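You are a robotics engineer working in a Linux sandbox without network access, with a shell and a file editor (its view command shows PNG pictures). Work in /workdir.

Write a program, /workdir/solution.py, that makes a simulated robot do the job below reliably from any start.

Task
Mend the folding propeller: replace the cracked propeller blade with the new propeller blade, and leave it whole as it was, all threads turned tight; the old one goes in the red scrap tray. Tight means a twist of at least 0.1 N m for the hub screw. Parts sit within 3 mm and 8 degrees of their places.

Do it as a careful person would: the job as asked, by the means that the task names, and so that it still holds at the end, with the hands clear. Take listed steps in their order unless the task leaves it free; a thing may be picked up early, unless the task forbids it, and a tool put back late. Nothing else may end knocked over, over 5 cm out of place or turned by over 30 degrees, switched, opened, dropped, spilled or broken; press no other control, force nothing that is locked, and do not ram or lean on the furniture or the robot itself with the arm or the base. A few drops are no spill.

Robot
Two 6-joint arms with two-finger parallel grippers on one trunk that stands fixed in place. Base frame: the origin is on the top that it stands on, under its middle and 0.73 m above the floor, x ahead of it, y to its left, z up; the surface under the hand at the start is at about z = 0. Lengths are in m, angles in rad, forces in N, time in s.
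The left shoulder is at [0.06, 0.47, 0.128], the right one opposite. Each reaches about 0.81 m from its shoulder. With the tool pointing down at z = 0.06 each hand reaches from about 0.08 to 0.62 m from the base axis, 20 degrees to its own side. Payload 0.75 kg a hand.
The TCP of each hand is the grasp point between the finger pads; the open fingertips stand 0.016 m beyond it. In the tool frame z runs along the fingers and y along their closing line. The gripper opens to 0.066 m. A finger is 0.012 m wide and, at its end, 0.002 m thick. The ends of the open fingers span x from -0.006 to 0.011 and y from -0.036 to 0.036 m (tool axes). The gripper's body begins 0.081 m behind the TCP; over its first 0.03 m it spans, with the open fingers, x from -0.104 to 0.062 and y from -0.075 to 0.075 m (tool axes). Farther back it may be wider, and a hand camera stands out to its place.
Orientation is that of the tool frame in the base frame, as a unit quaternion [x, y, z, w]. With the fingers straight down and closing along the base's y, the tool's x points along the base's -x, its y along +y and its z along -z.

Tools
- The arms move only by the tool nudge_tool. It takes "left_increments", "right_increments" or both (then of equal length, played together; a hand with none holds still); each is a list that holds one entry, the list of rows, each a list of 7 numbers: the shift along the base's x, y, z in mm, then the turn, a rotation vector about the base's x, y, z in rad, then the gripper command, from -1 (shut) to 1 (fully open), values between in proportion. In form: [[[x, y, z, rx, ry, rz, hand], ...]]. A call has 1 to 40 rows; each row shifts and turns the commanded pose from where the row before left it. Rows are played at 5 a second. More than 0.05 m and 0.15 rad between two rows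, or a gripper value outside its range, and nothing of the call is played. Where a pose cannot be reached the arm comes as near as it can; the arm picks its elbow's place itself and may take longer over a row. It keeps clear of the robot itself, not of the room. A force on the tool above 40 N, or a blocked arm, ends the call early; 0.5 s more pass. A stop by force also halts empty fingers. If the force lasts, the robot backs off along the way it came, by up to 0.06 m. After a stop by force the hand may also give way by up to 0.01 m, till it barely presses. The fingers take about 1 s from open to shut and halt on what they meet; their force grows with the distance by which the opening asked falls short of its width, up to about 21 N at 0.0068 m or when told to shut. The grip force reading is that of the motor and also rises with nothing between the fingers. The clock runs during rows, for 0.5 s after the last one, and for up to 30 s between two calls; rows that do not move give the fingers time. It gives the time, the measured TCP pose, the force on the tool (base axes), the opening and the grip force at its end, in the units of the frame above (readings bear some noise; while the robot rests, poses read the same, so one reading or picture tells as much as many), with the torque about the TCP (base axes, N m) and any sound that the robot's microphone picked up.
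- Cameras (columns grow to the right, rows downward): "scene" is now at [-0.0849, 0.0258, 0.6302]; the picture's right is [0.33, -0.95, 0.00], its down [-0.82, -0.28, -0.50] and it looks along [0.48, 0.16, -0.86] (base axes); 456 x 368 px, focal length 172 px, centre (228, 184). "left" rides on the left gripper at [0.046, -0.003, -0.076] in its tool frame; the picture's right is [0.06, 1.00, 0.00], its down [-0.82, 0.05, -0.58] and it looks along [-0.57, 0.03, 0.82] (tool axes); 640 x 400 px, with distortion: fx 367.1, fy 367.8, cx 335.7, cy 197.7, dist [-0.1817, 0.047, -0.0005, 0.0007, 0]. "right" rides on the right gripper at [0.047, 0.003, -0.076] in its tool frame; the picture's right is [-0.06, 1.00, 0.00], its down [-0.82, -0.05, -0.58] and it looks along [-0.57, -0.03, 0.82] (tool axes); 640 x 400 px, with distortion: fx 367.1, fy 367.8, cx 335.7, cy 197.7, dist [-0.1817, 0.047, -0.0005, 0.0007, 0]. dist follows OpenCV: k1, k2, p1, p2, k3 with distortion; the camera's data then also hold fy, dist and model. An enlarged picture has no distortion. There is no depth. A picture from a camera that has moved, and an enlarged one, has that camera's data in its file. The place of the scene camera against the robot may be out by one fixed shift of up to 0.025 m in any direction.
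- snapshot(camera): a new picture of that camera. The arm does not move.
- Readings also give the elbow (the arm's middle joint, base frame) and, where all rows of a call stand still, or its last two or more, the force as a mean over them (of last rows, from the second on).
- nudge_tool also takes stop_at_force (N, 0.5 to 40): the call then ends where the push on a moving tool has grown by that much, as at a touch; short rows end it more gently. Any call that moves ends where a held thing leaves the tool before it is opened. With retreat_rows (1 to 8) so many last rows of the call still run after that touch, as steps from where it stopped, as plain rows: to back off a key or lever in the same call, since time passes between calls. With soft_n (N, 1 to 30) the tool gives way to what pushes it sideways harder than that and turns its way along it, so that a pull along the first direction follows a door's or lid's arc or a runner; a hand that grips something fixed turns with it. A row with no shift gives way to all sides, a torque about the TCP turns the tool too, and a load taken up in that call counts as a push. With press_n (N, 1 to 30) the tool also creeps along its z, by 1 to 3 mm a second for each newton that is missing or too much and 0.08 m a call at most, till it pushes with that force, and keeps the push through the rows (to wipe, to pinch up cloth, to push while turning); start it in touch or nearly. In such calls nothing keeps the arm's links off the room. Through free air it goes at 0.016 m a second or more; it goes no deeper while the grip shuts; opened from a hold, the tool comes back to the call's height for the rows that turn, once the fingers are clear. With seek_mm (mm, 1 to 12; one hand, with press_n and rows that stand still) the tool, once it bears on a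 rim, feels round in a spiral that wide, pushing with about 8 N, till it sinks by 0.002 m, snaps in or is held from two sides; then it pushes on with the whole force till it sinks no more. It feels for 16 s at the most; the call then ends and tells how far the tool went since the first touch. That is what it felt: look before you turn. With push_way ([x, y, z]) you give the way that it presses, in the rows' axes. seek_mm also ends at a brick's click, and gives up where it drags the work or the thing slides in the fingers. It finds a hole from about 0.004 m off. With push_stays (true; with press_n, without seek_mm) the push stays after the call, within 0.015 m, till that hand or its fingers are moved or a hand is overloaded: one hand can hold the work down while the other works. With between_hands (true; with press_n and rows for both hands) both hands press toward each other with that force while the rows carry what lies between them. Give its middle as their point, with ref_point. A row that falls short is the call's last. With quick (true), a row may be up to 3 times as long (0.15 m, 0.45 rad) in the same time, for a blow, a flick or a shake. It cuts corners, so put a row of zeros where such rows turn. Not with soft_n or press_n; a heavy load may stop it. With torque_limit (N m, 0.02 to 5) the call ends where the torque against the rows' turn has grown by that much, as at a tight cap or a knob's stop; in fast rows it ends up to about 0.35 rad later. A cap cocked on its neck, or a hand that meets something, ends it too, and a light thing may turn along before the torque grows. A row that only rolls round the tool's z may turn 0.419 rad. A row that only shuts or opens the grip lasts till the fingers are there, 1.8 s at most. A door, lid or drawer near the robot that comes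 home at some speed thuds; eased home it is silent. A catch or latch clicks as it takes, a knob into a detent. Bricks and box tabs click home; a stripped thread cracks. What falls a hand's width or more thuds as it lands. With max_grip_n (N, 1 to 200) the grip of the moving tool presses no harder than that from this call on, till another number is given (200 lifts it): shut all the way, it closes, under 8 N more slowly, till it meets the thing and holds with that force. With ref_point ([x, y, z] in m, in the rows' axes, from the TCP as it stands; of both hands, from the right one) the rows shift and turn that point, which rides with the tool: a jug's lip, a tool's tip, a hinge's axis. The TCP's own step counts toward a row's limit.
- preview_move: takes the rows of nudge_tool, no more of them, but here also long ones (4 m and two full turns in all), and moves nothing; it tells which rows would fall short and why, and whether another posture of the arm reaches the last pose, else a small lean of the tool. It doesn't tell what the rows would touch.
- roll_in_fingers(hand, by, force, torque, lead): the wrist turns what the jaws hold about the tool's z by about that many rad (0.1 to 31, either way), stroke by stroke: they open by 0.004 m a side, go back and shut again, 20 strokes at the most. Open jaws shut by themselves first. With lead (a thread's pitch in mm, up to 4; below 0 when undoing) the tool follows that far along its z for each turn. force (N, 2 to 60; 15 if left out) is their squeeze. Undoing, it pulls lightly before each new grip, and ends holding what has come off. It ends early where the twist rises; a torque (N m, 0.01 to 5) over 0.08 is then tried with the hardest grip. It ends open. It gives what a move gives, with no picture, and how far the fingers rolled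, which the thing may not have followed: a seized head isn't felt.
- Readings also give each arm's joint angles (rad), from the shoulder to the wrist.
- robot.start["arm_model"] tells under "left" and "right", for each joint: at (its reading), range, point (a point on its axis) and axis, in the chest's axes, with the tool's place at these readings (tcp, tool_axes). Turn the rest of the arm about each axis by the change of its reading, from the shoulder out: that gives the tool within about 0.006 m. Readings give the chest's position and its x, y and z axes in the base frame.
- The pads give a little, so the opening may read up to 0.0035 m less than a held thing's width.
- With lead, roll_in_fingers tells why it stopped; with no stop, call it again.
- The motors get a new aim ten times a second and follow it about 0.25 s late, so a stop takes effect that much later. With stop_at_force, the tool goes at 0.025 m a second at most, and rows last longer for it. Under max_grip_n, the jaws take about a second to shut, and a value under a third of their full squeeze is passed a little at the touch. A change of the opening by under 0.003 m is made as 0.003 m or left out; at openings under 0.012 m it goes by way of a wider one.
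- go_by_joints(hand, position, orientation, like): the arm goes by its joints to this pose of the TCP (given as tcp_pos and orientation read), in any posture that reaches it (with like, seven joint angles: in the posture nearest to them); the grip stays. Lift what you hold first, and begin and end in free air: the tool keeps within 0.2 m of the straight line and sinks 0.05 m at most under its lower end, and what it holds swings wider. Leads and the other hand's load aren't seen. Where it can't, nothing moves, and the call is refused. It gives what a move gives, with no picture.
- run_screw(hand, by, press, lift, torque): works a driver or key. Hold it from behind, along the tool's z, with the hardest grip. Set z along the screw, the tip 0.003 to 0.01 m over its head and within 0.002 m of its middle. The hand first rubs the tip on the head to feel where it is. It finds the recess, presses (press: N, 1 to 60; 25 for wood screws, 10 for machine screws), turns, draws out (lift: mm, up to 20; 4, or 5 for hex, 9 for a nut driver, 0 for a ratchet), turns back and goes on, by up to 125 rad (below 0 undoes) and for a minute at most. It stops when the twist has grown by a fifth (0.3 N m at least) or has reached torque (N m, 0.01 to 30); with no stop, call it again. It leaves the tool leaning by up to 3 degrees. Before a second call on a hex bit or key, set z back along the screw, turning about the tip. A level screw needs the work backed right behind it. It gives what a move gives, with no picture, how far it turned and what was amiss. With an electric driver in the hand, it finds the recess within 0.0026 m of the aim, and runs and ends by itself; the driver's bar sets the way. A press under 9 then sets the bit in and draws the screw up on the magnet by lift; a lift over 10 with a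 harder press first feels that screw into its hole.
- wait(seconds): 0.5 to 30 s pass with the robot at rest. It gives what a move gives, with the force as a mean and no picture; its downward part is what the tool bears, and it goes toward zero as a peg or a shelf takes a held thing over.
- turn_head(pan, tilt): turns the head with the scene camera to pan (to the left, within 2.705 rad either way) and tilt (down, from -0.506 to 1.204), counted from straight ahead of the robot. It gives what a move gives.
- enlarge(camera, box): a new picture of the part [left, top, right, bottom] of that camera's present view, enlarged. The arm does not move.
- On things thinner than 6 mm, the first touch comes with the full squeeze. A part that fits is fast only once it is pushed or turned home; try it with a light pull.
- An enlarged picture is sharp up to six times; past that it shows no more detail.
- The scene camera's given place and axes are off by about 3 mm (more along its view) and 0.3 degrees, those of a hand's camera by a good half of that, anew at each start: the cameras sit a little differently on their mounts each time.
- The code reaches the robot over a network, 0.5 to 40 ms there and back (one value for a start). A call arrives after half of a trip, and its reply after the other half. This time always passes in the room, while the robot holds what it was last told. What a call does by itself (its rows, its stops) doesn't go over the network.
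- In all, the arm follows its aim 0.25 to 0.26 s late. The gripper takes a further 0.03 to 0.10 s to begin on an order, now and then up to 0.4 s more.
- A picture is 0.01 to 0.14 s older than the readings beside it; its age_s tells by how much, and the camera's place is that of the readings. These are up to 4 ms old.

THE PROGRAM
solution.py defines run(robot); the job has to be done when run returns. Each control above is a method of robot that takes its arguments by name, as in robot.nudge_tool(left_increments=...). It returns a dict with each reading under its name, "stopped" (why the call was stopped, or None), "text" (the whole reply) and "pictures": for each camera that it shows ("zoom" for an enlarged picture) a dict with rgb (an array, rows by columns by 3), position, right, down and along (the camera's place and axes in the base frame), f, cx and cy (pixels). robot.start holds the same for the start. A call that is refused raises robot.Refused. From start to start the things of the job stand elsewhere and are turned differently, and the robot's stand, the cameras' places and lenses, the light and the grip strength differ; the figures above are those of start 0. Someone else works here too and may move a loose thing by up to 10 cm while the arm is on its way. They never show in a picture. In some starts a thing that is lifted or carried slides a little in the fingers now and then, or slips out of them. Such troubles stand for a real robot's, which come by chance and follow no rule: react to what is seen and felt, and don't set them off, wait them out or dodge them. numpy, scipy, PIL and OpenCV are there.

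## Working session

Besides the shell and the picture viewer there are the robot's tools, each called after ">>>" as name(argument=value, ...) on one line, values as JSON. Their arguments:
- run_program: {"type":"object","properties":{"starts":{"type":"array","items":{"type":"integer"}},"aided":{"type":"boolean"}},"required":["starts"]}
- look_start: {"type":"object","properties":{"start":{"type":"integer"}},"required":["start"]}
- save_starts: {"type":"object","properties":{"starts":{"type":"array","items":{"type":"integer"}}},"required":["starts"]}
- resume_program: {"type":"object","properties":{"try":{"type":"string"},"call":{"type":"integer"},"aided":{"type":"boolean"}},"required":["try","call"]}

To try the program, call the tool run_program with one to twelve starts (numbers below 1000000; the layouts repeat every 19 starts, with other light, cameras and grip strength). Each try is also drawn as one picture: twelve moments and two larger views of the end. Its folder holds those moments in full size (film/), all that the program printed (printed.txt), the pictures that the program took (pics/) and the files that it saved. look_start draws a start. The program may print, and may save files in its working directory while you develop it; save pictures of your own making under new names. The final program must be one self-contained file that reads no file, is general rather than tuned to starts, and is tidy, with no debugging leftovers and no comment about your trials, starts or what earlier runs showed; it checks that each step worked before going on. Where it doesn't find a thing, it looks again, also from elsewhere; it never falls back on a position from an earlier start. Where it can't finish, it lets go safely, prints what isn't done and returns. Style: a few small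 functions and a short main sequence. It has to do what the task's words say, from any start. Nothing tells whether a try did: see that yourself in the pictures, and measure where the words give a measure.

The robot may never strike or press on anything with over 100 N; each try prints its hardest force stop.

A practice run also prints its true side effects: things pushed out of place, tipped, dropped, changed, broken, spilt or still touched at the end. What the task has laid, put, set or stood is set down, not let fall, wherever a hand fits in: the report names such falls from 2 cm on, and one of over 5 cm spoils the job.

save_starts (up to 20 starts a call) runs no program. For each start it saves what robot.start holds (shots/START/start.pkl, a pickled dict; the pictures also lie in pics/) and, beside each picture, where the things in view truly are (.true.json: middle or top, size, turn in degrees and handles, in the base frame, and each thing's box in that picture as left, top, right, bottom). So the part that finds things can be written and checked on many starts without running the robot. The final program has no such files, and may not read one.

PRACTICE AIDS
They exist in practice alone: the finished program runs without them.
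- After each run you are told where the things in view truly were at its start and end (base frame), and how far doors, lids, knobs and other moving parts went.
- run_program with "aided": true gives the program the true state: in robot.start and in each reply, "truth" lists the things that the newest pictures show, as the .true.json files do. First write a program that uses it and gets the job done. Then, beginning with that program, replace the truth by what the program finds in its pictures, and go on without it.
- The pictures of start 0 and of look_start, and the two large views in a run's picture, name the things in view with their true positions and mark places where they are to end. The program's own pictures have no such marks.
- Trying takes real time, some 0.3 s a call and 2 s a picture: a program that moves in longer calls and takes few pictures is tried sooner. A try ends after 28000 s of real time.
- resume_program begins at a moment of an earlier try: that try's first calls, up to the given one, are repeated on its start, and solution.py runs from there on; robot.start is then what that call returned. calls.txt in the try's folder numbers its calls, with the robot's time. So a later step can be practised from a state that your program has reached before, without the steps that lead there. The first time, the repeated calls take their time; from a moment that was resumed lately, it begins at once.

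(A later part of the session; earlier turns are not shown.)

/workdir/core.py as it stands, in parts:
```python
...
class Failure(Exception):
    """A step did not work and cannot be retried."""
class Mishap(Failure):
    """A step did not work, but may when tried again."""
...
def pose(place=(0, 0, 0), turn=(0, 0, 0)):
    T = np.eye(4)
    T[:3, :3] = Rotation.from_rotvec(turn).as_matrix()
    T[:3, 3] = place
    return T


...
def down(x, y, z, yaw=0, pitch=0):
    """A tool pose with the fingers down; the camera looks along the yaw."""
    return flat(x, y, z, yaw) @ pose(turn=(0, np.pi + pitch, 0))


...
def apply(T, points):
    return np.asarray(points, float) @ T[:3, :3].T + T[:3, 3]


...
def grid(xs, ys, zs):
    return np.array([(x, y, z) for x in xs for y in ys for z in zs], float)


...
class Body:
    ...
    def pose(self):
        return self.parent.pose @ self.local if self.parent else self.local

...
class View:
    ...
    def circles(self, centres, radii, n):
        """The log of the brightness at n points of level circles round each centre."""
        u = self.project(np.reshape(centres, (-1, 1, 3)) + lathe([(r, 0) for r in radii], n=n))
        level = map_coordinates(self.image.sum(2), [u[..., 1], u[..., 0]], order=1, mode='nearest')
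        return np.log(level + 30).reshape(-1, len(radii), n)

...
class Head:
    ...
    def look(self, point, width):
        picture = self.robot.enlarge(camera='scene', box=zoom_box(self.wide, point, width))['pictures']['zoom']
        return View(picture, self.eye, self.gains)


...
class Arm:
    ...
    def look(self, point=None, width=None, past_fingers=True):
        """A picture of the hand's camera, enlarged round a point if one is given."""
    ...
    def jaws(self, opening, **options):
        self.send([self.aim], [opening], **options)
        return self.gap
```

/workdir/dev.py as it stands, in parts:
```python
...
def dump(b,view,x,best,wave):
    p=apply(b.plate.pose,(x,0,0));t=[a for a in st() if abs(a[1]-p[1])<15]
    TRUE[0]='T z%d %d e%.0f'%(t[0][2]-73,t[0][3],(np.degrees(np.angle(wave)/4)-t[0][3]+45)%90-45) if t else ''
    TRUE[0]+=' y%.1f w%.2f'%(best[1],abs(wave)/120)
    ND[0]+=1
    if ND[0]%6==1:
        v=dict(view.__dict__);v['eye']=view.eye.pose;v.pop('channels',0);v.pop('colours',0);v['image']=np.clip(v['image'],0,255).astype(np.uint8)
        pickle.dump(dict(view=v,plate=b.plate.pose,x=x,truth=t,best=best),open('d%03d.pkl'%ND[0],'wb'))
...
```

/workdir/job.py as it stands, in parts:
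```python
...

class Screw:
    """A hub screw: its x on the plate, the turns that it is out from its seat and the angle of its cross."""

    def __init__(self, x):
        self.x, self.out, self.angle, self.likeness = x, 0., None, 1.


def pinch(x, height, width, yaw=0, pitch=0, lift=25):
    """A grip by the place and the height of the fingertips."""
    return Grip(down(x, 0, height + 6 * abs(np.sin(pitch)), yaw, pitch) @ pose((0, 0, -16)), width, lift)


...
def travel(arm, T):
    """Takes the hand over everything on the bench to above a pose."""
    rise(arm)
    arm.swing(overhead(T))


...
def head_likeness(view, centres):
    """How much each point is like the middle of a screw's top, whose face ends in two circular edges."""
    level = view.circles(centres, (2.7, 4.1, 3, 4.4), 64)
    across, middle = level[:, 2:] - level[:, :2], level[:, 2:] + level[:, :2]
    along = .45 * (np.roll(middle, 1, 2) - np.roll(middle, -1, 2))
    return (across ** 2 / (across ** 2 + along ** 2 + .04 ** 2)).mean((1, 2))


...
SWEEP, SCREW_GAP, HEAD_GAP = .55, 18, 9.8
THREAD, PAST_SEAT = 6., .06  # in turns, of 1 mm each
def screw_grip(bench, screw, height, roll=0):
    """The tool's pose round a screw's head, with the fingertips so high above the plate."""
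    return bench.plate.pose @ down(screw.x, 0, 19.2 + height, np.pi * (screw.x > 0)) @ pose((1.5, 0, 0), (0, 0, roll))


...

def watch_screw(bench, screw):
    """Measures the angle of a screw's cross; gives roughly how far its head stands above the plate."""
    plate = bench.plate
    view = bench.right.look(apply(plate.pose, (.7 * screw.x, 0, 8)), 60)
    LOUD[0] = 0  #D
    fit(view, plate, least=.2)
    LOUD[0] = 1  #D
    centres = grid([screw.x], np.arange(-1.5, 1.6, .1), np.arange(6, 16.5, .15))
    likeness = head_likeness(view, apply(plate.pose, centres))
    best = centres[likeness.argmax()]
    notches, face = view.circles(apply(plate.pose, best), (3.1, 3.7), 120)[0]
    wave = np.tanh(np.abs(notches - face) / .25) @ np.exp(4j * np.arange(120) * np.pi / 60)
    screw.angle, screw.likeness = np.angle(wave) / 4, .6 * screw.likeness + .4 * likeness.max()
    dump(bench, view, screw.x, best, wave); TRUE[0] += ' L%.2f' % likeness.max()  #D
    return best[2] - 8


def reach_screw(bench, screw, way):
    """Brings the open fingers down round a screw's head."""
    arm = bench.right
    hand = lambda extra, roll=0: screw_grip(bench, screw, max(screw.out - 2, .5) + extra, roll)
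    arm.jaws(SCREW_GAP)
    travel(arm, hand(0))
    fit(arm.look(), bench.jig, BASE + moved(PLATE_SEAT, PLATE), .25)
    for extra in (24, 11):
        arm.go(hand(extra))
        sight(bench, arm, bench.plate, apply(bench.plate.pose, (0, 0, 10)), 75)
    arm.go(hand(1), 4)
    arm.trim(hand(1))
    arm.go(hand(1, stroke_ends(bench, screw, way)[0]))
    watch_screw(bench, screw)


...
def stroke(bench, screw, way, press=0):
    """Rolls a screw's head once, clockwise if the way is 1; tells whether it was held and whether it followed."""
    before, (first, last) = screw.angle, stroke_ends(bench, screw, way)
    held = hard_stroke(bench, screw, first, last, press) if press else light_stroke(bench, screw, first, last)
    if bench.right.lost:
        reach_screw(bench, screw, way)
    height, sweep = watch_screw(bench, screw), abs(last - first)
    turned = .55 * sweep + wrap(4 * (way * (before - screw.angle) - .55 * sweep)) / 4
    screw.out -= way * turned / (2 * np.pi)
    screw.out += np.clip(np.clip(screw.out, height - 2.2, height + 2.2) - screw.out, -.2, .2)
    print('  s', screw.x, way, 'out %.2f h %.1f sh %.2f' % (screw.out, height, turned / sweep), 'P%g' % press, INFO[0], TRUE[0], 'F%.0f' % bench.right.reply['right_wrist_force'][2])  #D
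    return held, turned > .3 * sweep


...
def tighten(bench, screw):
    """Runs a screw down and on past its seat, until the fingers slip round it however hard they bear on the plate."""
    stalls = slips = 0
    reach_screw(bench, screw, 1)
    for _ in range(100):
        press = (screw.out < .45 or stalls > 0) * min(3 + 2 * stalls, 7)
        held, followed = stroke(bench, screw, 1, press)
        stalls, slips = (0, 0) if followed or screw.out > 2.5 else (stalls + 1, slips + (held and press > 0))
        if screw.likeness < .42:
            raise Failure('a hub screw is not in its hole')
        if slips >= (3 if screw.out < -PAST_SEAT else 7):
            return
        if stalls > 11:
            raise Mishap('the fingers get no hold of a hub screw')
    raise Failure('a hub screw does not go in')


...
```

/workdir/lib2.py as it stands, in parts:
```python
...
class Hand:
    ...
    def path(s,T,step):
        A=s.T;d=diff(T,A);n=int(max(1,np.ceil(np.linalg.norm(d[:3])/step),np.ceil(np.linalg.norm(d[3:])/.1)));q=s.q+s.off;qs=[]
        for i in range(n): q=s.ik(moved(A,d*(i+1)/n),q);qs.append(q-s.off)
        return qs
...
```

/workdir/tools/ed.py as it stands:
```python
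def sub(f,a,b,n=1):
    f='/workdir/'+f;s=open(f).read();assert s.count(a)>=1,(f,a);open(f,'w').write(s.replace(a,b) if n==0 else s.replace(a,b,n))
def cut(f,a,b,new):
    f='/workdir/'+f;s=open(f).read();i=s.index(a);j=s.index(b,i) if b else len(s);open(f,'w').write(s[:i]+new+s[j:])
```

```bash
cd /workdir; cat > /tmp/p.py <<'EOF'
import sys; sys.path.insert(0,'/workdir/tools')
from ed import *
f='job.py'
cut(f,'class Screw:','def pinch(','''class Screw:
    """A hub screw: its hole's x and its head's place on the plate, its turns out from its seat, its cross's angle."""

    def __init__(self, x):
        self.x, self.place, self.out, self.angle = x, (x, 0), 0., None


''')
sub(f,"    return bench.plate.pose @ down(screw.x, 0, 19.2 + height, np.pi * (screw.x > 0)) @ pose((1.5, 0, 0), (0, 0, roll))",
"    return bench.plate.pose @ down(*screw.place, 19.2 + height, np.pi * (screw.x > 0)) @ pose((1.5, 0, 0), (0, 0, roll))")
cut(f,'def watch_screw(','def reach_screw(','''def watch_screw(bench, screw):
    """Measures the place of a screw's head and the angle of its cross."""
    plate, offsets = bench.plate.pose, np.arange(-3.5, 3.6, .12)
    view = bench.right.look(apply(plate, (.7 * screw.x, 0, 8)), 60)
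    centres = grid(screw.x + offsets, offsets, [8 + np.clip(screw.out, 0, THREAD)])
    likeness = head_likeness(view, apply(plate, centres))
    if likeness.max() < .42:
        raise Mishap('a hub screw does not show in its hole')
    best = centres[likeness.argmax()]
    notches, face = view.circles(apply(plate, best), (3.1, 3.7), 120)[0]
    wave = np.tanh(np.abs(notches - face) / .25) @ np.exp(4j * np.arange(120) * np.pi / 60)
    screw.place, screw.angle = best[:2], np.angle(wave) / 4
    dump(bench, view, screw.x, best, wave); TRUE[0] += ' x%.1f L%.2f' % (best[0] - screw.x, likeness.max())  #D


''')
sub(f,"""    arm.jaws(SCREW_GAP)
    travel(arm, hand(0))
""","""    screw.place = screw.x, 0
    arm.jaws(SCREW_GAP)
    travel(arm, hand(0))
""")
sub(f,"""    height, sweep = watch_screw(bench, screw), abs(last - first)
""","""    watch_screw(bench, screw)
    sweep = abs(last - first)
""")
sub(f,"""    screw.out += np.clip(np.clip(screw.out, height - 2.2, height + 2.2) - screw.out, -.2, .2)
""","")
sub(f,"'out %.2f h %.1f sh %.2f' % (screw.out, height, turned / sweep)","'out %.2f h 0 sh %.2f' % (screw.out, turned / sweep)")
sub(f,"""        if screw.likeness < .42:
            raise Failure('a hub screw is not in its hole')
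        if slips >= (3 if""","""        if slips >= (4 if""")
EOF
python /tmp/p.py; grep -n 'likeness' job.py dev.py; sed -n '/^SWEEP/,/^# -----.*the steps/p' job.py | grep -v '#D$' | sed -n 1,130p
```

```text
job.py:239:def head_likeness(view, centres):
job.py:256:    likeness = head_likeness(view, apply(plate.pose, tops)).reshape(-1, 360).max(0)
job.py:257:    likeness = (likeness + np.roll(maximum_filter1d(likeness, 9, mode='wrap'), 180)) / 2
job.py:258:    turn = wrap(2 * np.radians(likeness.argmax())) / 2
job.py:259:    print('orient %.0f %.2f' % (np.degrees(turn), likeness.max()))  #D
job.py:260:    if likeness.max() < .35:
job.py:703:    likeness = head_likeness(view, apply(plate, centres))
job.py:704:    if likeness.max() < .42:
job.py:706:    best = centres[likeness.argmax()]
job.py:710:    dump(bench, view, screw.x, best, wave); TRUE[0] += ' x%.1f L%.2f' % (best[0] - screw.x, likeness.max())  #D
SWEEP, SCREW_GAP, HEAD_GAP = .55, 18, 9.8
THREAD, PAST_SEAT = 6., .06  # in turns, of 1 mm each


def screw_grip(bench, screw, height, roll=0):
    """The tool's pose round a screw's head, with the fingertips so high above the plate."""
    return bench.plate.pose @ down(*screw.place, 19.2 + height, np.pi * (screw.x > 0)) @ pose((1.5, 0, 0), (0, 0, roll))


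def stroke_ends(bench, screw, way):
    """The tool's roll at the start and the end of a stroke: the boss and the wrist's range limit it."""
    arm = bench.right
    room = arm.limits[5] + [.06, -.06] - arm.plan(screw_grip(bench, screw, 0), margin=-1)[5]
    return np.clip([-SWEEP, SWEEP], *room)[::way]


def watch_screw(bench, screw):
    """Measures the place of a screw's head and the angle of its cross."""
    plate, offsets = bench.plate.pose, np.arange(-3.5, 3.6, .12)
    view = bench.right.look(apply(plate, (.7 * screw.x, 0, 8)), 60)
    centres = grid(screw.x + offsets, offsets, [8 + np.clip(screw.out, 0, THREAD)])
    likeness = head_likeness(view, apply(plate, centres))
    if likeness.max() < .42:
        raise Mishap('a hub screw does not show in its hole')
    best = centres[likeness.argmax()]
    notches, face = view.circles(apply(plate, best), (3.1, 3.7), 120)[0]
    wave = np.tanh(np.abs(notches - face) / .25) @ np.exp(4j * np.arange(120) * np.pi / 60)
    screw.place, screw.angle = best[:2], np.angle(wave) / 4


def reach_screw(bench, screw, way):
    """Brings the open fingers down round a screw's head."""
    arm = bench.right
    hand = lambda extra, roll=0: screw_grip(bench, screw, max(screw.out - 2, .5) + extra, roll)
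    screw.place = screw.x, 0
    arm.jaws(SCREW_GAP)
    travel(arm, hand(0))
    fit(arm.look(), bench.jig, BASE + moved(PLATE_SEAT, PLATE), .25)
    for extra in (24, 11):
        arm.go(hand(extra))
        sight(bench, arm, bench.plate, apply(bench.plate.pose, (0, 0, 10)), 75)
    arm.go(hand(1), 4)
    arm.trim(hand(1))
    arm.go(hand(1, stroke_ends(bench, screw, way)[0]))
    watch_screw(bench, screw)


def light_stroke(bench, screw, first, last):
    """Shuts the fingers on a screw's head, rolls them, opens them and rolls back; tells whether that went through."""
    arm, start = bench.right, screw_grip(bench, screw, max(screw.out - 2, .7), first)
    if norm(minus(start, arm.pose) * [1, 1, .7, 20, 20, 20]) > 1:
        arm.go(start)
    return not arm.roll((0, 0), (last - first, 0), (0, 0), (0, SCREW_GAP), (first - last, SCREW_GAP), (0, SCREW_GAP), rate=.4)


def hard_stroke(bench, screw, first, last, press):
    """The same with the head deeper in the fingers and their tips on the plate; tells whether they shut on the head."""
    arm, start = bench.right, screw_grip(bench, screw, 3, first) @ pose((-1.3, 0, 0))
    arm.trim(start, 1.5, tries=2)
    arm.press(above(arm.pose, start[2, 3] - arm.pose[2, 3] - 3 - press), 25)
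    held = abs(arm.jaws(0) - HEAD_GAP) < 1.5
    if held:
        arm.roll((last - first, 0), (0, 0), rate=.4)
    arm.jaws(SCREW_GAP)
    arm.press(above(arm.pose, 4), 25)
    arm.go(start)
    return held


def stroke(bench, screw, way, press=0):
    """Rolls a screw's head once, clockwise if the way is 1; tells whether it was held and whether it followed."""
    before, (first, last) = screw.angle, stroke_ends(bench, screw, way)
    held = hard_stroke(bench, screw, first, last, press) if press else light_stroke(bench, screw, first, last)
    if bench.right.lost:
        reach_screw(bench, screw, way)
    watch_screw(bench, screw)
    sweep = abs(last - first)
    turned = .55 * sweep + wrap(4 * (way * (before - screw.angle) - .55 * sweep)) / 4
    screw.out -= way * turned / (2 * np.pi)
    return held, turned > .3 * sweep


def undo(bench, screw):
    """Runs a screw out of its thread; it stays standing in the plate."""
    screw.out, stalls = min(screw.out, THREAD - .7), 0
    reach_screw(bench, screw, -1)
    for _ in range(100):
        stiff = screw.out < .15 or stalls > 0 and screw.out < 2
        _, followed = stroke(bench, screw, -1, stiff * min(3 + 2 * stalls, 9))
        stalls = 0 if followed else stalls + 1
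        if screw.out > THREAD + .35:
            return
    raise Failure('a hub screw does not come out')


def tighten(bench, screw):
    """Runs a screw down and on past its seat, until the fingers slip round it however hard they bear on the plate."""
    stalls = slips = 0
    reach_screw(bench, screw, 1)
    for _ in range(100):
        press = (screw.out < .45 or stalls > 0) * min(3 + 2 * stalls, 7)
        held, followed = stroke(bench, screw, 1, press)
        stalls, slips = (0, 0) if followed or screw.out > 2.5 else (stalls + 1, slips + (held and press > 0))
        if slips >= (4 if screw.out < -PAST_SEAT else 7):
            return
        if stalls > 11:
            raise Mishap('the fingers get no hold of a hub screw')
    raise Failure('a hub screw does not go in')


# ---------------------------------------------------------------- the steps
```

```bash
cd /workdir; : > e.py; ./mk; python -c "import ast;ast.parse(open('solution.py').read())"
```

```text
(no output)
```

>>> run_program(starts=[124,130,133,136,137,138,139,140,141,142,143,144])

```text
start 124: the program ran to its end; ended at 1402 s after 1093 calls; force stops 0; side effects: none; picture: runs/110_start124/film.png
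truly, at the start (base frame, m): propeller blade middle [0.305, -0.004, 0.067], turned 90.0 degrees; propeller blade middle [0.228, 0.184, 0.005], turned 71.0 degrees; hub plate middle [0.305, -0.1, 0.08], turned -90.0 degrees; spinner cap middle [0.305, -0.1, 0.094], turned -90.0 degrees; cracked propeller blade middle [0.305, -0.196, 0.067], turned -90.0 degrees; scrap top [0.42, 0.12, 0.004], turned -90.0 degrees; red scrap tray middle [0.42, 0.12, 0.011], turned -90.0 degrees; screw block middle [0.4, -0.156, 0.004], turned -108.0 degrees; cross screwdriver middle [0.143, -0.237, 0.015], turned 109.0 degrees; propeller leaflet middle [0.583, -0.066, 0.133], turned -89.0 degrees; camera lens middle [0.41, 0.355, 0.015], turned -90.0 degrees; lens cap middle [0.225, 0.355, 0.006], turned -90.0 degrees; gimbal yoke middle [0.57, -0.43, 0.033], turned -92.0 degrees; large silver thumb nut middle [0.225, 0.43, 0.007], turned -90.0 degrees; survey camera middle [0.41, 0.465, 0.022], turned -90.0 degrees
truly, at the end (base frame, m): propeller blade middle [0.305, -0.004, 0.067], turned 90.0 degrees; propeller blade middle [0.304, -0.196, 0.067], turned -90.0 degrees; hub plate middle [0.305, -0.099, 0.08], turned -88.0 degrees; spinner cap middle [0.305, -0.1, 0.094], turned -90.0 degrees; cracked propeller blade middle [0.419, 0.121, 0.009], turned -90.0 degrees; scrap top [0.42, 0.12, 0.004], turned -90.0 degrees; lens cap middle [0.225, 0.355, 0.006], turned -90.0 degrees; camera lens middle [0.41, 0.355, 0.015], turned -90.0 degrees; large silver thumb nut middle [0.225, 0.43, 0.007], turned -90.0 degrees; survey camera middle [0.41, 0.465, 0.022], turned -90.0 degrees; cross screwdriver middle [0.143, -0.237, 0.015], turned 109.0 degrees; pan motor middle [0.225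, 0.505, 0.01], turned -90.0 degrees; screw block middle [0.4, -0.156, 0.004], turned -108.0 degrees; red scrap tray middle [0.42, 0.12, 0.011], turned -90.0 degrees; gimbal yoke middle [0.57, -0.43, 0.033], turned -92.0 degrees; gimbal mounting plate middle [0.31, 0.63, 0.024], turned -90.0 degrees

start 130: the program ran to its end; ended at 1374 s after 1084 calls; force stops 0; side effects: none; picture: runs/110_start130/film.png
truly, at the start (base frame, m): propeller blade middle [0.355, 0.046, 0.067], turned 90.0 degrees; propeller blade middle [0.175, 0.003, 0.005], turned -171.0 degrees; hub plate middle [0.355, -0.05, 0.08], turned -90.0 degrees; spinner cap middle [0.355, -0.05, 0.094], turned -90.0 degrees; cracked propeller blade middle [0.355, -0.146, 0.067], turned -90.0 degrees; scrap top [0.424, 0.05, 0.004], turned -90.0 degrees; red scrap tray middle [0.424, 0.05, 0.011], turned -90.0 degrees; screw block middle [0.433, -0.214, 0.004], turned -109.0 degrees; cross screwdriver middle [0.229, -0.258, 0.015], turned 85.0 degrees; propeller leaflet middle [0.626, 0.082, 0.133], turned -86.0 degrees; lens cap middle [0.275, 0.405, 0.006], turned -90.0 degrees; camera lens middle [0.46, 0.405, 0.015], turned -90.0 degrees
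truly, at the end (base frame, m): propeller blade middle [0.354, 0.046, 0.067], turned 90.0 degrees; propeller blade middle [0.354, -0.146, 0.067], turned -91.0 degrees; hub plate middle [0.355, -0.05, 0.08], turned -88.0 degrees; hub screw middle [0.355, -0.068, 0.073], turned -25.0 degrees; spinner cap middle [0.355, -0.05, 0.094], turned -90.0 degrees; cracked propeller blade middle [0.424, 0.051, 0.009], turned -90.0 degrees; scrap top [0.424, 0.05, 0.004], turned -91.0 degrees; lens cap middle [0.275, 0.405, 0.006], turned -90.0 degrees; cross screwdriver middle [0.229, -0.258, 0.015], turned 85.0 degrees; large silver thumb nut middle [0.275, 0.48, 0.007], turned -90.0 degrees; camera lens middle [0.46, 0.405, 0.015], turned -90.0 degrees; screw block middle [0.433, -0.214, 0.004], turned -109.0 degrees; pan motor middle [0.275, 0.555, 0.01], turned -90.0 degrees; survey camera middle [0.46, 0.515, 0.022], turned -90.0 degrees; red scrap tray middle [0.424, 0.05, 0.011], turned -91.0 degrees; gimbal yoke middle [0.62, -0.38, 0.033], turned -92.0 degrees

start 133: the program ran to its end; ended at 1470 s after 1140 calls; force stops 0; side effects: none; picture: runs/110_start133/film.png
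truly, at the start (base frame, m): propeller blade middle [0.305, 0.096, 0.067], turned 90.0 degrees; propeller blade middle [0.125, 0.093, 0.005], turned -66.0 degrees; hub plate middle [0.305, 0.0, 0.08], turned -90.0 degrees; spinner cap middle [0.305, 0.0, 0.094], turned -90.0 degrees; cracked propeller blade middle [0.305, -0.096, 0.067], turned -90.0 degrees; scrap top [0.42, 0.22, 0.004], turned -90.0 degrees; red scrap tray middle [0.42, 0.22, 0.011], turned -90.0 degrees; screw block middle [0.43, 0.017, 0.004], turned -120.0 degrees; cross screwdriver middle [0.115, -0.178, 0.015], turned 106.0 degrees; propeller leaflet middle [0.589, 0.02, 0.133], turned -89.0 degrees; lens cap middle [0.225, 0.455, 0.006], turned -90.0 degrees; gimbal yoke middle [0.57, -0.33, 0.033], turned -92.0 degrees; camera lens middle [0.41, 0.455, 0.015], turned -90.0 degrees; large silver thumb nut middle [0.225, 0.53, 0.007], turned -90.0 degrees
truly, at the end (base frame, m): propeller blade middle [0.305, 0.096, 0.067], turned 90.0 degrees; propeller blade middle [0.305, -0.096, 0.067], turned -90.0 degrees; hub plate middle [0.305, 0.001, 0.08], turned -87.0 degrees; spinner cap middle [0.305, 0.0, 0.094], turned -89.0 degrees; cracked propeller blade middle [0.418, 0.222, 0.009], turned -90.0 degrees; scrap top [0.42, 0.22, 0.004], turned -90.0 degrees; lens cap middle [0.225, 0.455, 0.006], turned -90.0 degrees; camera lens middle [0.41, 0.455, 0.015], turned -90.0 degrees; red scrap tray middle [0.42, 0.22, 0.011], turned -90.0 degrees; large silver thumb nut middle [0.225, 0.53, 0.007], turned -90.0 degrees; cross screwdriver middle [0.115, -0.178, 0.015], turned 106.0 degrees; survey camera middle [0.41, 0.565, 0.022], turned -90.0 degrees; gimbal yoke middle [0.57, -0.33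, 0.033], turned -92.0 degrees; pan motor middle [0.225, 0.605, 0.01], turned -90.0 degrees; screw block middle [0.43, 0.017, 0.004], turned -120.0 degrees; propeller leaflet middle [0.589, 0.02, 0.133], turned -89.0 degrees

start 136: the program ran to its end; ended at 1477 s after 1153 calls; force stops 0; side effects: none; picture: runs/110_start136/film.png
truly, at the start (base frame, m): propeller blade middle [0.255, 0.046, 0.067], turned 90.0 degrees; propeller blade middle [0.19, 0.233, 0.005], turned -125.0 degrees; hub plate middle [0.255, -0.05, 0.08], turned -90.0 degrees; spinner cap middle [0.255, -0.05, 0.094], turned -90.0 degrees; cracked propeller blade middle [0.255, -0.146, 0.067], turned -90.0 degrees; scrap top [0.347, 0.028, 0.004], turned -89.0 degrees; propeller leaflet middle [0.519, 0.016, 0.133], turned -92.0 degrees; red scrap tray middle [0.347, 0.028, 0.011], turned -89.0 degrees; screw block middle [0.347, -0.211, 0.004], turned -62.0 degrees; cross screwdriver middle [0.115, -0.156, 0.015], turned 61.0 degrees; camera lens middle [0.36, 0.405, 0.015], turned -90.0 degrees; gimbal yoke middle [0.52, -0.38, 0.033], turned -92.0 degrees; lens cap middle [0.175, 0.405, 0.006], turned -90.0 degrees
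truly, at the end (base frame, m): propeller blade middle [0.255, 0.046, 0.067], turned 90.0 degrees; propeller blade middle [0.254, -0.146, 0.067], turned -91.0 degrees; hub plate middle [0.255, -0.049, 0.08], turned -88.0 degrees; spinner cap middle [0.255, -0.05, 0.094], turned -90.0 degrees; cracked propeller blade middle [0.347, 0.028, 0.009], turned 91.0 degrees; scrap top [0.347, 0.028, 0.004], turned -89.0 degrees; camera lens middle [0.36, 0.405, 0.015], turned -90.0 degrees; screw block middle [0.347, -0.211, 0.004], turned -62.0 degrees; lens cap middle [0.175, 0.405, 0.006], turned -90.0 degrees; survey camera middle [0.36, 0.515, 0.022], turned -90.0 degrees; large silver thumb nut middle [0.175, 0.48, 0.007], turned -90.0 degrees; gimbal yoke middle [0.52, -0.38, 0.033], turned -92.0 degrees; pan motor middle [0.175, 0.555, 0.01], turned -90.0 degrees; cross screwdriver middle [0.115, -0.156, 0.015], turned 61.0 degrees; red scrap tray middle [0.347, 0.028, 0.011], turned -89.0 degrees; gimbal mounting plate middle [0.26, 0.68, 0.024], turned -90.0 degrees

start 137: the program ran to its end; ended at 1540 s after 1183 calls; force stops 0; side effects: none; picture: runs/110_start137/film.png
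truly, at the start (base frame, m): propeller blade middle [0.355, -0.054, 0.067], turned 90.0 degrees; propeller blade middle [0.162, -0.085, 0.005], turned -46.0 degrees; hub plate middle [0.355, -0.15, 0.08], turned -90.0 degrees; spinner cap middle [0.355, -0.15, 0.094], turned -90.0 degrees; cracked propeller blade middle [0.355, -0.246, 0.067], turned -90.0 degrees; scrap top [0.47, 0.07, 0.004], turned -90.0 degrees; screw block middle [0.462, -0.307, 0.004], turned -124.0 degrees; cross screwdriver middle [0.269, -0.349, 0.015], turned 114.0 degrees; gimbal yoke middle [0.62, -0.48, 0.033], turned -92.0 degrees; red scrap tray middle [0.47, 0.07, 0.011], turned -90.0 degrees; propeller leaflet middle [0.635, -0.139, 0.133], turned -92.0 degrees; lens cap middle [0.275, 0.305, 0.006], turned -90.0 degrees; camera lens middle [0.46, 0.305, 0.015], turned -90.0 degrees
truly, at the end (base frame, m): propeller blade middle [0.355, -0.054, 0.067], turned 89.0 degrees; propeller blade middle [0.354, -0.246, 0.067], turned -91.0 degrees; hub plate middle [0.355, -0.149, 0.08], turned -87.0 degrees; spinner cap middle [0.355, -0.15, 0.094], turned -89.0 degrees; cracked propeller blade middle [0.469, 0.07, 0.009], turned -91.0 degrees; scrap top [0.47, 0.07, 0.004], turned -90.0 degrees; cross screwdriver middle [0.269, -0.349, 0.015], turned 114.0 degrees; lens cap middle [0.275, 0.305, 0.006], turned -90.0 degrees; large silver thumb nut middle [0.275, 0.38, 0.007], turned -90.0 degrees; pan motor middle [0.275, 0.455, 0.01], turned -90.0 degrees; screw block middle [0.462, -0.307, 0.004], turned -124.0 degrees; camera lens middle [0.46, 0.305, 0.015], turned -90.0 degrees; survey camera middle [0.46, 0.415, 0.022], turned -90.0 degrees; gimbal mounting plate middle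 [0.36, 0.58, 0.024], turned -90.0 degrees; red scrap tray middle [0.47, 0.07, 0.011], turned -90.0 degrees; propeller leaflet middle [0.635, -0.139, 0.133], turned -92.0 degrees
Trying again: the cracked blade is not where it was
Trying again: the new blade has left the fingers

start 138: the program ran to its end; ended at 1559 s after 1188 calls; force stops 0; side effects: none; picture: runs/110_start138/film.png
truly, at the start (base frame, m): propeller blade middle [0.305, 0.046, 0.067], turned 90.0 degrees; propeller blade middle [0.061, 0.144, 0.005], turned 33.0 degrees; hub plate middle [0.305, -0.05, 0.08], turned -90.0 degrees; spinner cap middle [0.305, -0.05, 0.094], turned -90.0 degrees; cracked propeller blade middle [0.305, -0.146, 0.067], turned -90.0 degrees; scrap top [0.42, 0.17, 0.004], turned -90.0 degrees; screw block middle [0.403, -0.201, 0.004], turned -113.0 degrees; red scrap tray middle [0.42, 0.17, 0.011], turned -90.0 degrees; cross screwdriver middle [0.134, -0.133, 0.015], turned 118.0 degrees; propeller leaflet middle [0.594, -0.028, 0.133], turned -90.0 degrees; camera lens middle [0.41, 0.405, 0.015], turned -90.0 degrees; lens cap middle [0.225, 0.405, 0.006], turned -90.0 degrees; gimbal yoke middle [0.57, -0.38, 0.033], turned -92.0 degrees; large silver thumb nut middle [0.225, 0.48, 0.007], turned -90.0 degrees
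truly, at the end (base frame, m): propeller blade middle [0.305, 0.046, 0.067], turned 90.0 degrees; propeller blade middle [0.304, -0.146, 0.067], turned -91.0 degrees; hub plate middle [0.305, -0.049, 0.08], turned -88.0 degrees; spinner cap middle [0.305, -0.05, 0.094], turned -90.0 degrees; cracked propeller blade middle [0.421, 0.172, 0.009], turned -89.0 degrees; scrap top [0.42, 0.17, 0.004], turned -90.0 degrees; lens cap middle [0.225, 0.405, 0.006], turned -90.0 degrees; camera lens middle [0.41, 0.405, 0.015], turned -90.0 degrees; large silver thumb nut middle [0.225, 0.48, 0.007], turned -90.0 degrees; screw block middle [0.403, -0.201, 0.004], turned -113.0 degrees; survey camera middle [0.41, 0.515, 0.022], turned -90.0 degrees; red scrap tray middle [0.42, 0.17, 0.011], turned -90.0 degrees; pan motor middle [0.225, 0.555, 0.01], turned -90.0 degrees; cross screwdriver middle [0.134, -0.133, 0.015], turned 118.0 degrees; gimbal yoke middle [0.57, -0.38, 0.033], turned -92.0 degrees; gimbal mounting plate middle [0.31, 0.68, 0.024], turned -90.0 degrees

start 139: the program ran to its end; ended at 1467 s after 1130 calls; force stops 0; side effects: none; picture: runs/110_start139/film.png
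truly, at the start (base frame, m): propeller blade middle [0.305, 0.046, 0.067], turned 90.0 degrees; propeller blade middle [0.142, 0.074, 0.005], turned -128.0 degrees; hub plate middle [0.305, -0.05, 0.08], turned -90.0 degrees; spinner cap middle [0.305, -0.05, 0.094], turned -90.0 degrees; cracked propeller blade middle [0.305, -0.146, 0.067], turned -90.0 degrees; scrap top [0.42, 0.17, 0.004], turned -90.0 degrees; screw block middle [0.386, -0.032, 0.004], turned -77.0 degrees; red scrap tray middle [0.42, 0.17, 0.011], turned -90.0 degrees; cross screwdriver middle [0.156, -0.258, 0.015], turned 78.0 degrees; propeller leaflet middle [0.581, 0.012, 0.133], turned -88.0 degrees; camera lens middle [0.41, 0.405, 0.015], turned -90.0 degrees; lens cap middle [0.225, 0.405, 0.006], turned -90.0 degrees; gimbal yoke middle [0.57, -0.38, 0.033], turned -92.0 degrees; large silver thumb nut middle [0.225, 0.48, 0.007], turned -90.0 degrees
truly, at the end (base frame, m): propeller blade middle [0.305, 0.046, 0.067], turned 90.0 degrees; propeller blade middle [0.305, -0.146, 0.067], turned -90.0 degrees; hub plate middle [0.305, -0.05, 0.08], turned -88.0 degrees; spinner cap middle [0.305, -0.05, 0.094], turned -90.0 degrees; cracked propeller blade middle [0.419, 0.171, 0.009], turned -90.0 degrees; scrap top [0.42, 0.17, 0.004], turned -90.0 degrees; lens cap middle [0.225, 0.405, 0.006], turned -90.0 degrees; camera lens middle [0.41, 0.405, 0.015], turned -90.0 degrees; cross screwdriver middle [0.156, -0.258, 0.015], turned 78.0 degrees; large silver thumb nut middle [0.225, 0.48, 0.007], turned -90.0 degrees; survey camera middle [0.41, 0.515, 0.022], turned -90.0 degrees; red scrap tray middle [0.42, 0.17, 0.011], turned -90.0 degrees; pan motor middle [0.225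, 0.555, 0.01], turned -90.0 degrees; gimbal yoke middle [0.57, -0.38, 0.033], turned -92.0 degrees; screw block middle [0.386, -0.032, 0.004], turned -77.0 degrees; gimbal mounting plate middle [0.31, 0.68, 0.024], turned -90.0 degrees

start 140: the program ran to its end; ended at 1471 s after 1151 calls; force stops 0; side effects: none; picture: runs/110_start140/film.png
truly, at the start (base frame, m): propeller blade middle [0.355, 0.046, 0.067], turned 90.0 degrees; propeller blade middle [0.173, 0.041, 0.005], turned -155.0 degrees; hub plate middle [0.355, -0.05, 0.08], turned -90.0 degrees; spinner cap middle [0.355, -0.05, 0.094], turned -90.0 degrees; cracked propeller blade middle [0.355, -0.146, 0.067], turned -90.0 degrees; scrap top [0.47, 0.17, 0.004], turned -90.0 degrees; cross screwdriver middle [0.175, -0.215, 0.015], turned 52.0 degrees; screw block middle [0.459, -0.202, 0.004], turned -72.0 degrees; red scrap tray middle [0.47, 0.17, 0.011], turned -90.0 degrees; propeller leaflet middle [0.637, -0.043, 0.133], turned -91.0 degrees; lens cap middle [0.275, 0.405, 0.006], turned -90.0 degrees
truly, at the end (base frame, m): propeller blade middle [0.355, 0.046, 0.067], turned 90.0 degrees; propeller blade middle [0.354, -0.146, 0.067], turned -90.0 degrees; hub plate middle [0.355, -0.05, 0.08], turned -88.0 degrees; spinner cap middle [0.355, -0.05, 0.094], turned -88.0 degrees; cracked propeller blade middle [0.47, 0.175, 0.009], turned -90.0 degrees; scrap top [0.47, 0.17, 0.004], turned -90.0 degrees; lens cap middle [0.275, 0.405, 0.006], turned -90.0 degrees; large silver thumb nut middle [0.275, 0.48, 0.007], turned -90.0 degrees; camera lens middle [0.46, 0.405, 0.015], turned -90.0 degrees; cross screwdriver middle [0.175, -0.215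, 0.015], turned 52.0 degrees; screw block middle [0.459, -0.202, 0.004], turned -72.0 degrees; pan motor middle [0.275, 0.555, 0.01], turned -90.0 degrees; survey camera middle [0.46, 0.515, 0.022], turned -90.0 degrees; red scrap tray middle [0.47, 0.17, 0.011], turned -90.0 degrees; gimbal yoke middle [0.62, -0.38, 0.033], turned -92.0 degrees; gimbal mounting plate middle [0.36, 0.68, 0.024], turned -90.0 degrees
Trying again: the new blade is not where it was

start 141: the program ran to its end; ended at 1396 s after 1100 calls; force stops 0; side effects: none; picture: runs/110_start141/film.png
truly, at the start (base frame, m): propeller blade middle [0.355, 0.046, 0.067], turned 90.0 degrees; propeller blade middle [0.191, 0.049, 0.005], turned -26.0 degrees; hub plate middle [0.355, -0.05, 0.08], turned -90.0 degrees; spinner cap middle [0.355, -0.05, 0.094], turned -90.0 degrees; cracked propeller blade middle [0.355, -0.146, 0.067], turned -90.0 degrees; scrap top [0.47, 0.17, 0.004], turned -90.0 degrees; red scrap tray middle [0.47, 0.17, 0.011], turned -90.0 degrees; cross screwdriver middle [0.165, -0.235, 0.015], turned 67.0 degrees; screw block middle [0.462, -0.112, 0.004], turned -117.0 degrees; propeller leaflet middle [0.63, -0.029, 0.133], turned -93.0 degrees; lens cap middle [0.275, 0.405, 0.006], turned -90.0 degrees; camera lens middle [0.46, 0.405, 0.015], turned -90.0 degrees; gimbal yoke middle [0.62, -0.38, 0.033], turned -92.0 degrees
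truly, at the end (base frame, m): propeller blade middle [0.355, 0.046, 0.067], turned 90.0 degrees; propeller blade middle [0.354, -0.146, 0.067], turned -90.0 degrees; hub plate middle [0.355, -0.049, 0.08], turned -88.0 degrees; spinner cap middle [0.355, -0.05, 0.094], turned -89.0 degrees; cracked propeller blade middle [0.47, 0.17, 0.009], turned -90.0 degrees; scrap top [0.47, 0.17, 0.004], turned -90.0 degrees; lens cap middle [0.275, 0.405, 0.006], turned -90.0 degrees; large silver thumb nut middle [0.275, 0.48, 0.007], turned -90.0 degrees; cross screwdriver middle [0.165, -0.235, 0.015], turned 67.0 degrees; camera lens middle [0.46, 0.405, 0.015], turned -90.0 degrees; pan motor middle [0.275, 0.555, 0.01], turned -90.0 degrees; survey camera middle [0.46, 0.515, 0.022], turned -90.0 degrees; red scrap tray middle [0.47, 0.17, 0.011], turned -90.0 degrees; screw block middle [0.462, -0.112, 0.004], turned -117.0 degrees; gimbal yoke middle [0.62, -0.38, 0.033], turned -92.0 degrees; gimbal mounting plate middle [0.36, 0.68, 0.024], turned -90.0 degrees

start 142: the program ran to its end; ended at 1464 s after 1186 calls; force stops 0; side effects: none; picture: runs/110_start142/film.png
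truly, at the start (base frame, m): propeller blade middle [0.255, 0.046, 0.067], turned 90.0 degrees; propeller blade middle [0.164, 0.031, 0.005], turned -69.0 degrees; hub plate middle [0.255, -0.05, 0.08], turned -90.0 degrees; spinner cap middle [0.255, -0.05, 0.094], turned -90.0 degrees; cracked propeller blade middle [0.255, -0.146, 0.067], turned -90.0 degrees; scrap top [0.37, 0.17, 0.004], turned -90.0 degrees; red scrap tray middle [0.37, 0.17, 0.011], turned -90.0 degrees; screw block middle [0.382, -0.201, 0.004], turned -83.0 degrees; propeller leaflet middle [0.531, -0.024, 0.133], turned -87.0 degrees; cross screwdriver middle [0.037, -0.174, 0.015], turned 102.0 degrees; camera lens middle [0.36, 0.405, 0.015], turned -90.0 degrees; gimbal yoke middle [0.52, -0.38, 0.033], turned -92.0 degrees; lens cap middle [0.175, 0.405, 0.006], turned -90.0 degrees
truly, at the end (base frame, m): propeller blade middle [0.255, 0.046, 0.067], turned 90.0 degrees; propeller blade middle [0.255, -0.146, 0.067], turned -91.0 degrees; hub plate middle [0.255, -0.049, 0.08], turned -94.0 degrees; spinner cap middle [0.255, -0.05, 0.094], turned -89.0 degrees; cracked propeller blade middle [0.371, 0.172, 0.009], turned -90.0 degrees; scrap top [0.37, 0.17, 0.004], turned -90.0 degrees; camera lens middle [0.36, 0.405, 0.015], turned -90.0 degrees; lens cap middle [0.175, 0.405, 0.006], turned -90.0 degrees; screw block middle [0.382, -0.201, 0.004], turned -83.0 degrees; red scrap tray middle [0.37, 0.17, 0.011], turned -90.0 degrees; survey camera middle [0.36, 0.515, 0.022], turned -90.0 degrees; large silver thumb nut middle [0.175, 0.48, 0.007], turned -90.0 degrees; gimbal yoke middle [0.52, -0.38, 0.033], turned -92.0 degrees; pan motor middle [0.175, 0.555, 0.01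], turned -90.0 degrees; cross screwdriver middle [0.037, -0.174, 0.015], turned 102.0 degrees; propeller leaflet middle [0.531, -0.024, 0.133], turned -87.0 degrees

start 143: the program ran to its end; ended at 1510 s after 1176 calls; force stops 0; side effects: none; picture: runs/110_start143/film.png
truly, at the start (base frame, m): propeller blade middle [0.305, -0.004, 0.067], turned 90.0 degrees; propeller blade middle [0.228, 0.184, 0.005], turned 71.0 degrees; hub plate middle [0.305, -0.1, 0.08], turned -90.0 degrees; spinner cap middle [0.305, -0.1, 0.094], turned -90.0 degrees; cracked propeller blade middle [0.305, -0.196, 0.067], turned -90.0 degrees; scrap top [0.42, 0.12, 0.004], turned -90.0 degrees; screw block middle [0.4, -0.156, 0.004], turned -108.0 degrees; red scrap tray middle [0.42, 0.12, 0.011], turned -90.0 degrees; cross screwdriver middle [0.143, -0.237, 0.015], turned 109.0 degrees; propeller leaflet middle [0.583, -0.066, 0.133], turned -89.0 degrees; gimbal yoke middle [0.57, -0.43, 0.033], turned -92.0 degrees; lens cap middle [0.225, 0.355, 0.006], turned -90.0 degrees; camera lens middle [0.41, 0.355, 0.015], turned -90.0 degrees
truly, at the end (base frame, m): propeller blade middle [0.305, -0.004, 0.067], turned 90.0 degrees; propeller blade middle [0.305, -0.196, 0.067], turned -90.0 degrees; hub plate middle [0.305, -0.099, 0.08], turned -88.0 degrees; spinner cap middle [0.305, -0.1, 0.094], turned -89.0 degrees; cracked propeller blade middle [0.418, 0.122, 0.009], turned -90.0 degrees; scrap top [0.42, 0.12, 0.004], turned -90.0 degrees; lens cap middle [0.225, 0.355, 0.006], turned -90.0 degrees; camera lens middle [0.41, 0.355, 0.015], turned -90.0 degrees; large silver thumb nut middle [0.225, 0.43, 0.007], turned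 -90.0 degrees; survey camera middle [0.41, 0.465, 0.022], turned -90.0 degrees; cross screwdriver middle [0.143, -0.237, 0.015], turned 109.0 degrees; pan motor middle [0.225, 0.505, 0.01], turned -90.0 degrees; screw block middle [0.4, -0.156, 0.004], turned -108.0 degrees; red scrap tray middle [0.42, 0.12, 0.011], turned -90.0 degrees; gimbal yoke middle [0.57, -0.43, 0.033], turned -92.0 degrees; gimbal mounting plate middle [0.31, 0.63, 0.024], turned -90.0 degrees

start 144: the program ran to its end; ended at 1471 s after 1131 calls; force stops 0; side effects: none; picture: runs/110_start144/film.png
truly, at the start (base frame, m): propeller blade middle [0.355, 0.046, 0.067], turned 90.0 degrees; propeller blade middle [0.185, 0.105, 0.005], turned 28.0 degrees; hub plate middle [0.355, -0.05, 0.08], turned -90.0 degrees; spinner cap middle [0.355, -0.05, 0.094], turned -90.0 degrees; cracked propeller blade middle [0.355, -0.146, 0.067], turned -90.0 degrees; scrap top [0.47, 0.17, 0.004], turned -90.0 degrees; cross screwdriver middle [0.24, -0.141, 0.015], turned 92.0 degrees; screw block middle [0.461, -0.139, 0.004], turned -57.0 degrees; red scrap tray middle [0.47, 0.17, 0.011], turned -90.0 degrees; propeller leaflet middle [0.64, 0.068, 0.133], turned -89.0 degrees; lens cap middle [0.275, 0.405, 0.006], turned -90.0 degrees; gimbal yoke middle [0.62, -0.38, 0.033], turned -92.0 degrees
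truly, at the end (base frame, m): propeller blade middle [0.355, 0.046, 0.067], turned 90.0 degrees; propeller blade middle [0.354, -0.145, 0.067], turned -91.0 degrees; hub plate middle [0.355, -0.049, 0.08], turned -88.0 degrees; spinner cap middle [0.355, -0.05, 0.094], turned -89.0 degrees; cracked propeller blade middle [0.471, 0.174, 0.009], turned -90.0 degrees; scrap top [0.47, 0.17, 0.004], turned -90.0 degrees; lens cap middle [0.275, 0.405, 0.006], turned -90.0 degrees; large silver thumb nut middle [0.275, 0.48, 0.007], turned -90.0 degrees; camera lens middle [0.46, 0.405, 0.015], turned -90.0 degrees; cross screwdriver middle [0.24, -0.141, 0.015], turned 92.0 degrees; pan motor middle [0.275, 0.555, 0.01], turned -90.0 degrees; survey camera middle [0.46, 0.515, 0.022], turned -90.0 degrees; red scrap tray middle [0.47, 0.17, 0.011], turned -90.0 degrees; screw block middle [0.461, -0.139, 0.004], turned -57.0 degrees; gimbal yoke middle [0.62, -0.38, 0.033], turned -92.0 degrees; gimbal mounting plate middle [0.36, 0.68, 0.024], turned -90.0 degrees
```

```bash
cd /workdir; for f in core models job; do cp $f.py ${f}_v10.py; done; for s in 124 130 133 136 137 138 139 140 141 142 143 144; do echo -n "$s: n=$(grep -c '^  s ' runs/110_start$s/log.txt) stops=$(grep -c 'left the tool' runs/110_start$s/log.txt) minL=$(grep -E '^  s ' runs/110_start$s/log.txt | grep -oE 'L0\.[0-9]+' | cut -c2- | sort | head -1)"; grep -E '^  s .* 1 out' runs/110_start$s/log.txt | grep -v ' P0 ' | awk '{if($2!=p){if(p!="")printf "(%s)",o; printf " | "};p=$2;o=$5; printf "%s ", $9} END{printf "(%s)",o}'; echo; done; echo; W=150 ./lg 110 142 '^  s .* 1 out|!!' | grep -v ' P0 ' | cut -c1-140
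```

```text
124: n=172 stops=0 minL=0.59 | 0.94 0.99 1.01 0.83 0.00 0.59 0.10 0.05 0.05 0.03 (-0.48) | 1.00 1.01 0.91 1.06 0.17 0.10 -0.06 0.07 (-0.24)
130: n=160 stops=2 minL=0.59 | 0.99 1.01 0.72 0.68 0.14 0.11 0.04 0.04 (-0.30) | 0.93 1.04 0.43 0.17 0.07 0.17 0.17 (-0.17)
133: n=181 stops=1 minL=0.55 | 1.01 1.01 0.41 0.03 0.40 -0.02 0.03 0.22 0.09 (-0.15) | 1.03 1.00 1.04 0.05 0.34 0.12 0.20 0.02 0.02 (-0.16)
136: n=182 stops=0 minL=0.55 | 1.00 1.02 0.64 0.34 0.14 0.05 0.09 0.05 (-0.25) | 1.04 0.99 1.03 0.97 -0.00 0.77 0.01 0.03 0.09 0.10 (-0.25)
137: n=164 stops=3 minL=0.57 | 0.97 1.05 0.99 -0.01 0.53 0.00 -0.01 0.37 0.15 0.09 0.06 0.06 (-0.38) | 0.99 1.07 1.02 0.92 0.10 0.35 0.06 0.05 0.06 0.01 (-0.45)
138: n=177 stops=0 minL=0.60 | 0.98 0.89 0.61 -0.02 0.55 0.01 0.06 0.12 0.04 (-0.26) | 1.02 1.11 0.96 0.87 -0.00 0.43 0.00 0.08 0.01 0.07 (-0.27)
139: n=178 stops=2 minL=0.59 | 1.00 1.00 0.54 0.01 0.10 0.09 0.04 (-0.16) | 1.01 1.08 0.90 -0.02 0.34 0.07 0.04 -0.01 0.00 (-0.11)
140: n=166 stops=1 minL=0.53 | 0.98 1.00 0.47 0.03 -0.09 0.45 0.13 0.07 0.03 0.02 (-0.21) | 1.01 1.01 1.04 1.03 0.07 0.37 0.04 0.16 0.04 0.07 (-0.41)
141: n=162 stops=1 minL=0.61 | 1.03 1.01 0.97 0.90 0.14 0.19 0.07 -0.01 (-0.40) | 0.90 1.02 0.74 0.27 0.26 0.31 0.01 -0.03 0.01 0.02 (-0.25)
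142: n=191 stops=1 minL=0.56 | 1.01 1.03 0.60 0.47 0.49 0.02 0.00 0.37 0.00 0.00 0.03 0.03 (-0.30) | 0.96 1.06 1.01 1.07 0.74 0.02 0.16 0.24 0.05 (-0.27)
143: n=169 stops=3 minL=0.58 | 0.95 0.99 0.65 0.19 0.11 0.06 0.04 (-0.19) | 1.01 1.11 0.61 0.30 0.04 0.05 0.15 0.01 (-0.17)
144: n=172 stops=0 minL=0.51 | 0.95 1.02 0.59 0.63 -0.01 0.22 0.06 0.06 (-0.27) | 1.07 0.94 0.08 0.42 0.30 -0.01 -0.03 0.56 0.05 0.03 0.03 0.04 (-0.25)

 !! right t58.8 pop
 s -18 1 out 0.24 h 0 sh 1.01 P3 [0.7 0.3 0.6] [-0.9 1.3 0. ] gap 9.5 9.5 y-0.6 w0.22 x-0.0 L0.86 F-1
 s -18 1 out 0.06 h 0 sh 1.03 P3 [ 0.5 0.3 -0.2] [-0.4 1.8 0.2] gap 9.5 9.5 y-0.5 w0.18 x-0.4 L0.87 F0
 s -18 1 out -0.05 h 0 sh 0.60 P3 [-0.8 -0.3 -0.2] [-0.6 1.6 0.2] gap 9.5 9.5 y-0.1 w0.24 x-0.3 L0.87 F-0
 s -18 1 out -0.13 h 0 sh 0.47 P3 [0.2 1.8 0.2] [ 0.8 2.6 -0.3] gap 9.5 9.5 y-0.4 w0.20 x-0.4 L0.89 F-3
 s -18 1 out -0.21 h 0 sh 0.49 P3 [0.9 2.1 0.3] [ 0.4 2.5 -0.3] gap 9.5 9.5 y-0.5 w0.20 x-0.4 L0.87 F-2
 s -18 1 out -0.22 h 0 sh 0.02 P3 [1.1 1.6 0. ] [0. 3. 0.9] gap 9.5 9.5 y-0.4 w0.19 x-0.1 L0.87 F-1
 s -18 1 out -0.22 h 0 sh 0.00 P5 [0.8 1.3 0. ] [-0.1 1.9 0. ] gap 9.5 9.5 y-1.0 w0.21 x0.2 L0.87 F-2
 s -18 1 out -0.28 h 0 sh 0.37 P7 [-0.3 -0. -0.3] [-0.4 2.2 -0.3] gap 9.5 9.5 y-0.5 w0.24 x-0.0 L0.87 F-1
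 s -18 1 out -0.28 h 0 sh 0.00 P3 [ 0.7 0.8 -0. ] [0.2 2.9 0.6] gap 9.8 9.5 y-0.9 w0.23 x-0.4 L0.87 F-2
 s -18 1 out -0.29 h 0 sh 0.00 P5 [0. 1. 0.] [-0.7 1.9 -0.2] gap 9.8 9.5 y-0.5 w0.23 x0.2 L0.88 F-1
 s -18 1 out -0.29 h 0 sh 0.03 P7 [ 1.1 1.4 -0.5] [0.7 3.6 0.4] gap 9.8 9.5 y-0.9 w0.22 x-0.1 L0.87 F-1
 s -18 1 out -0.30 h 0 sh 0.03 P7 [ 1. 1.1 -0.2] [-0.3 1.9 -0.3] gap 9.5 9.5 y-0.9 w0.23 x-0.1 L0.87 F-3
 s 18 1 out 0.25 h 0 sh 0.96 P3 [-0.1 0.8 -0.2] [0.2 0.5 0.3] gap 9.5 9.5 y0.6 w0.15 x0.2 L0.68 F-1
 s 18 1 out 0.13 h 0 sh 1.06 P3 [-0.4 -0.9 -0.4] [ 0.8 -0.8 0.2] gap 9.5 9.5 y-0.0 w0.15 x0.2 L0.66 F0
 s 18 1 out 0.00 h 0 sh 1.01 P3 [ 0.4 0.3 -0.3] [-0. -1. -0.9] gap 9.5 9.5 y0.3 w0.14 x0.6 L0.67 F-2
 s 18 1 out -0.13 h 0 sh 1.07 P3 [0.5 0.5 0.1] [ 0.7 -0.4 -0.2] gap 9.5 9.5 y0.7 w0.10 x0.7 L0.65 F-4
 s 18 1 out -0.22 h 0 sh 0.74 P3 [ 0.4 0.5 -0.6] [ 1.3 -0.6 0.3] gap 9.5 9.5 y0.6 w0.13 x0.3 L0.57 F-3
 s 18 1 out -0.22 h 0 sh 0.02 P3 [0.3 0.9 0.3] [1.2 2.3 0.4] gap 9.5 8.7 y0.8 w0.15 x0.6 L0.58 F-1
 s 18 1 out -0.24 h 0 sh 0.16 P5 [ 2. 0.4 -0.2] [1.5 1.3 0.3] gap 9.5 9.0 y0.9 w0.15 x0.5 L0.56 F-4
 s 18 1 out -0.27 h 0 sh 0.24 P7 [ 0.3 0.6 -0.8] [ 1. -0.1 0.1] gap 9.5 9.5 y-0.0 w0.12 x0.2 L0.66 F-2
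 !! right t1385.9 stopped in row 3 (right hand): the held thing left the tool; the commanded pose is now the measured one 
 s 18 1 out -0.27 h 0 sh 0.05 P7 [ 0. 1.3 -0.1] [-0.2 5.8 0.8] gap 9.5 0.0 y-0.1 w0.11 x-0.5 L0.65 F-0
 !! right t1453.6 snap
```

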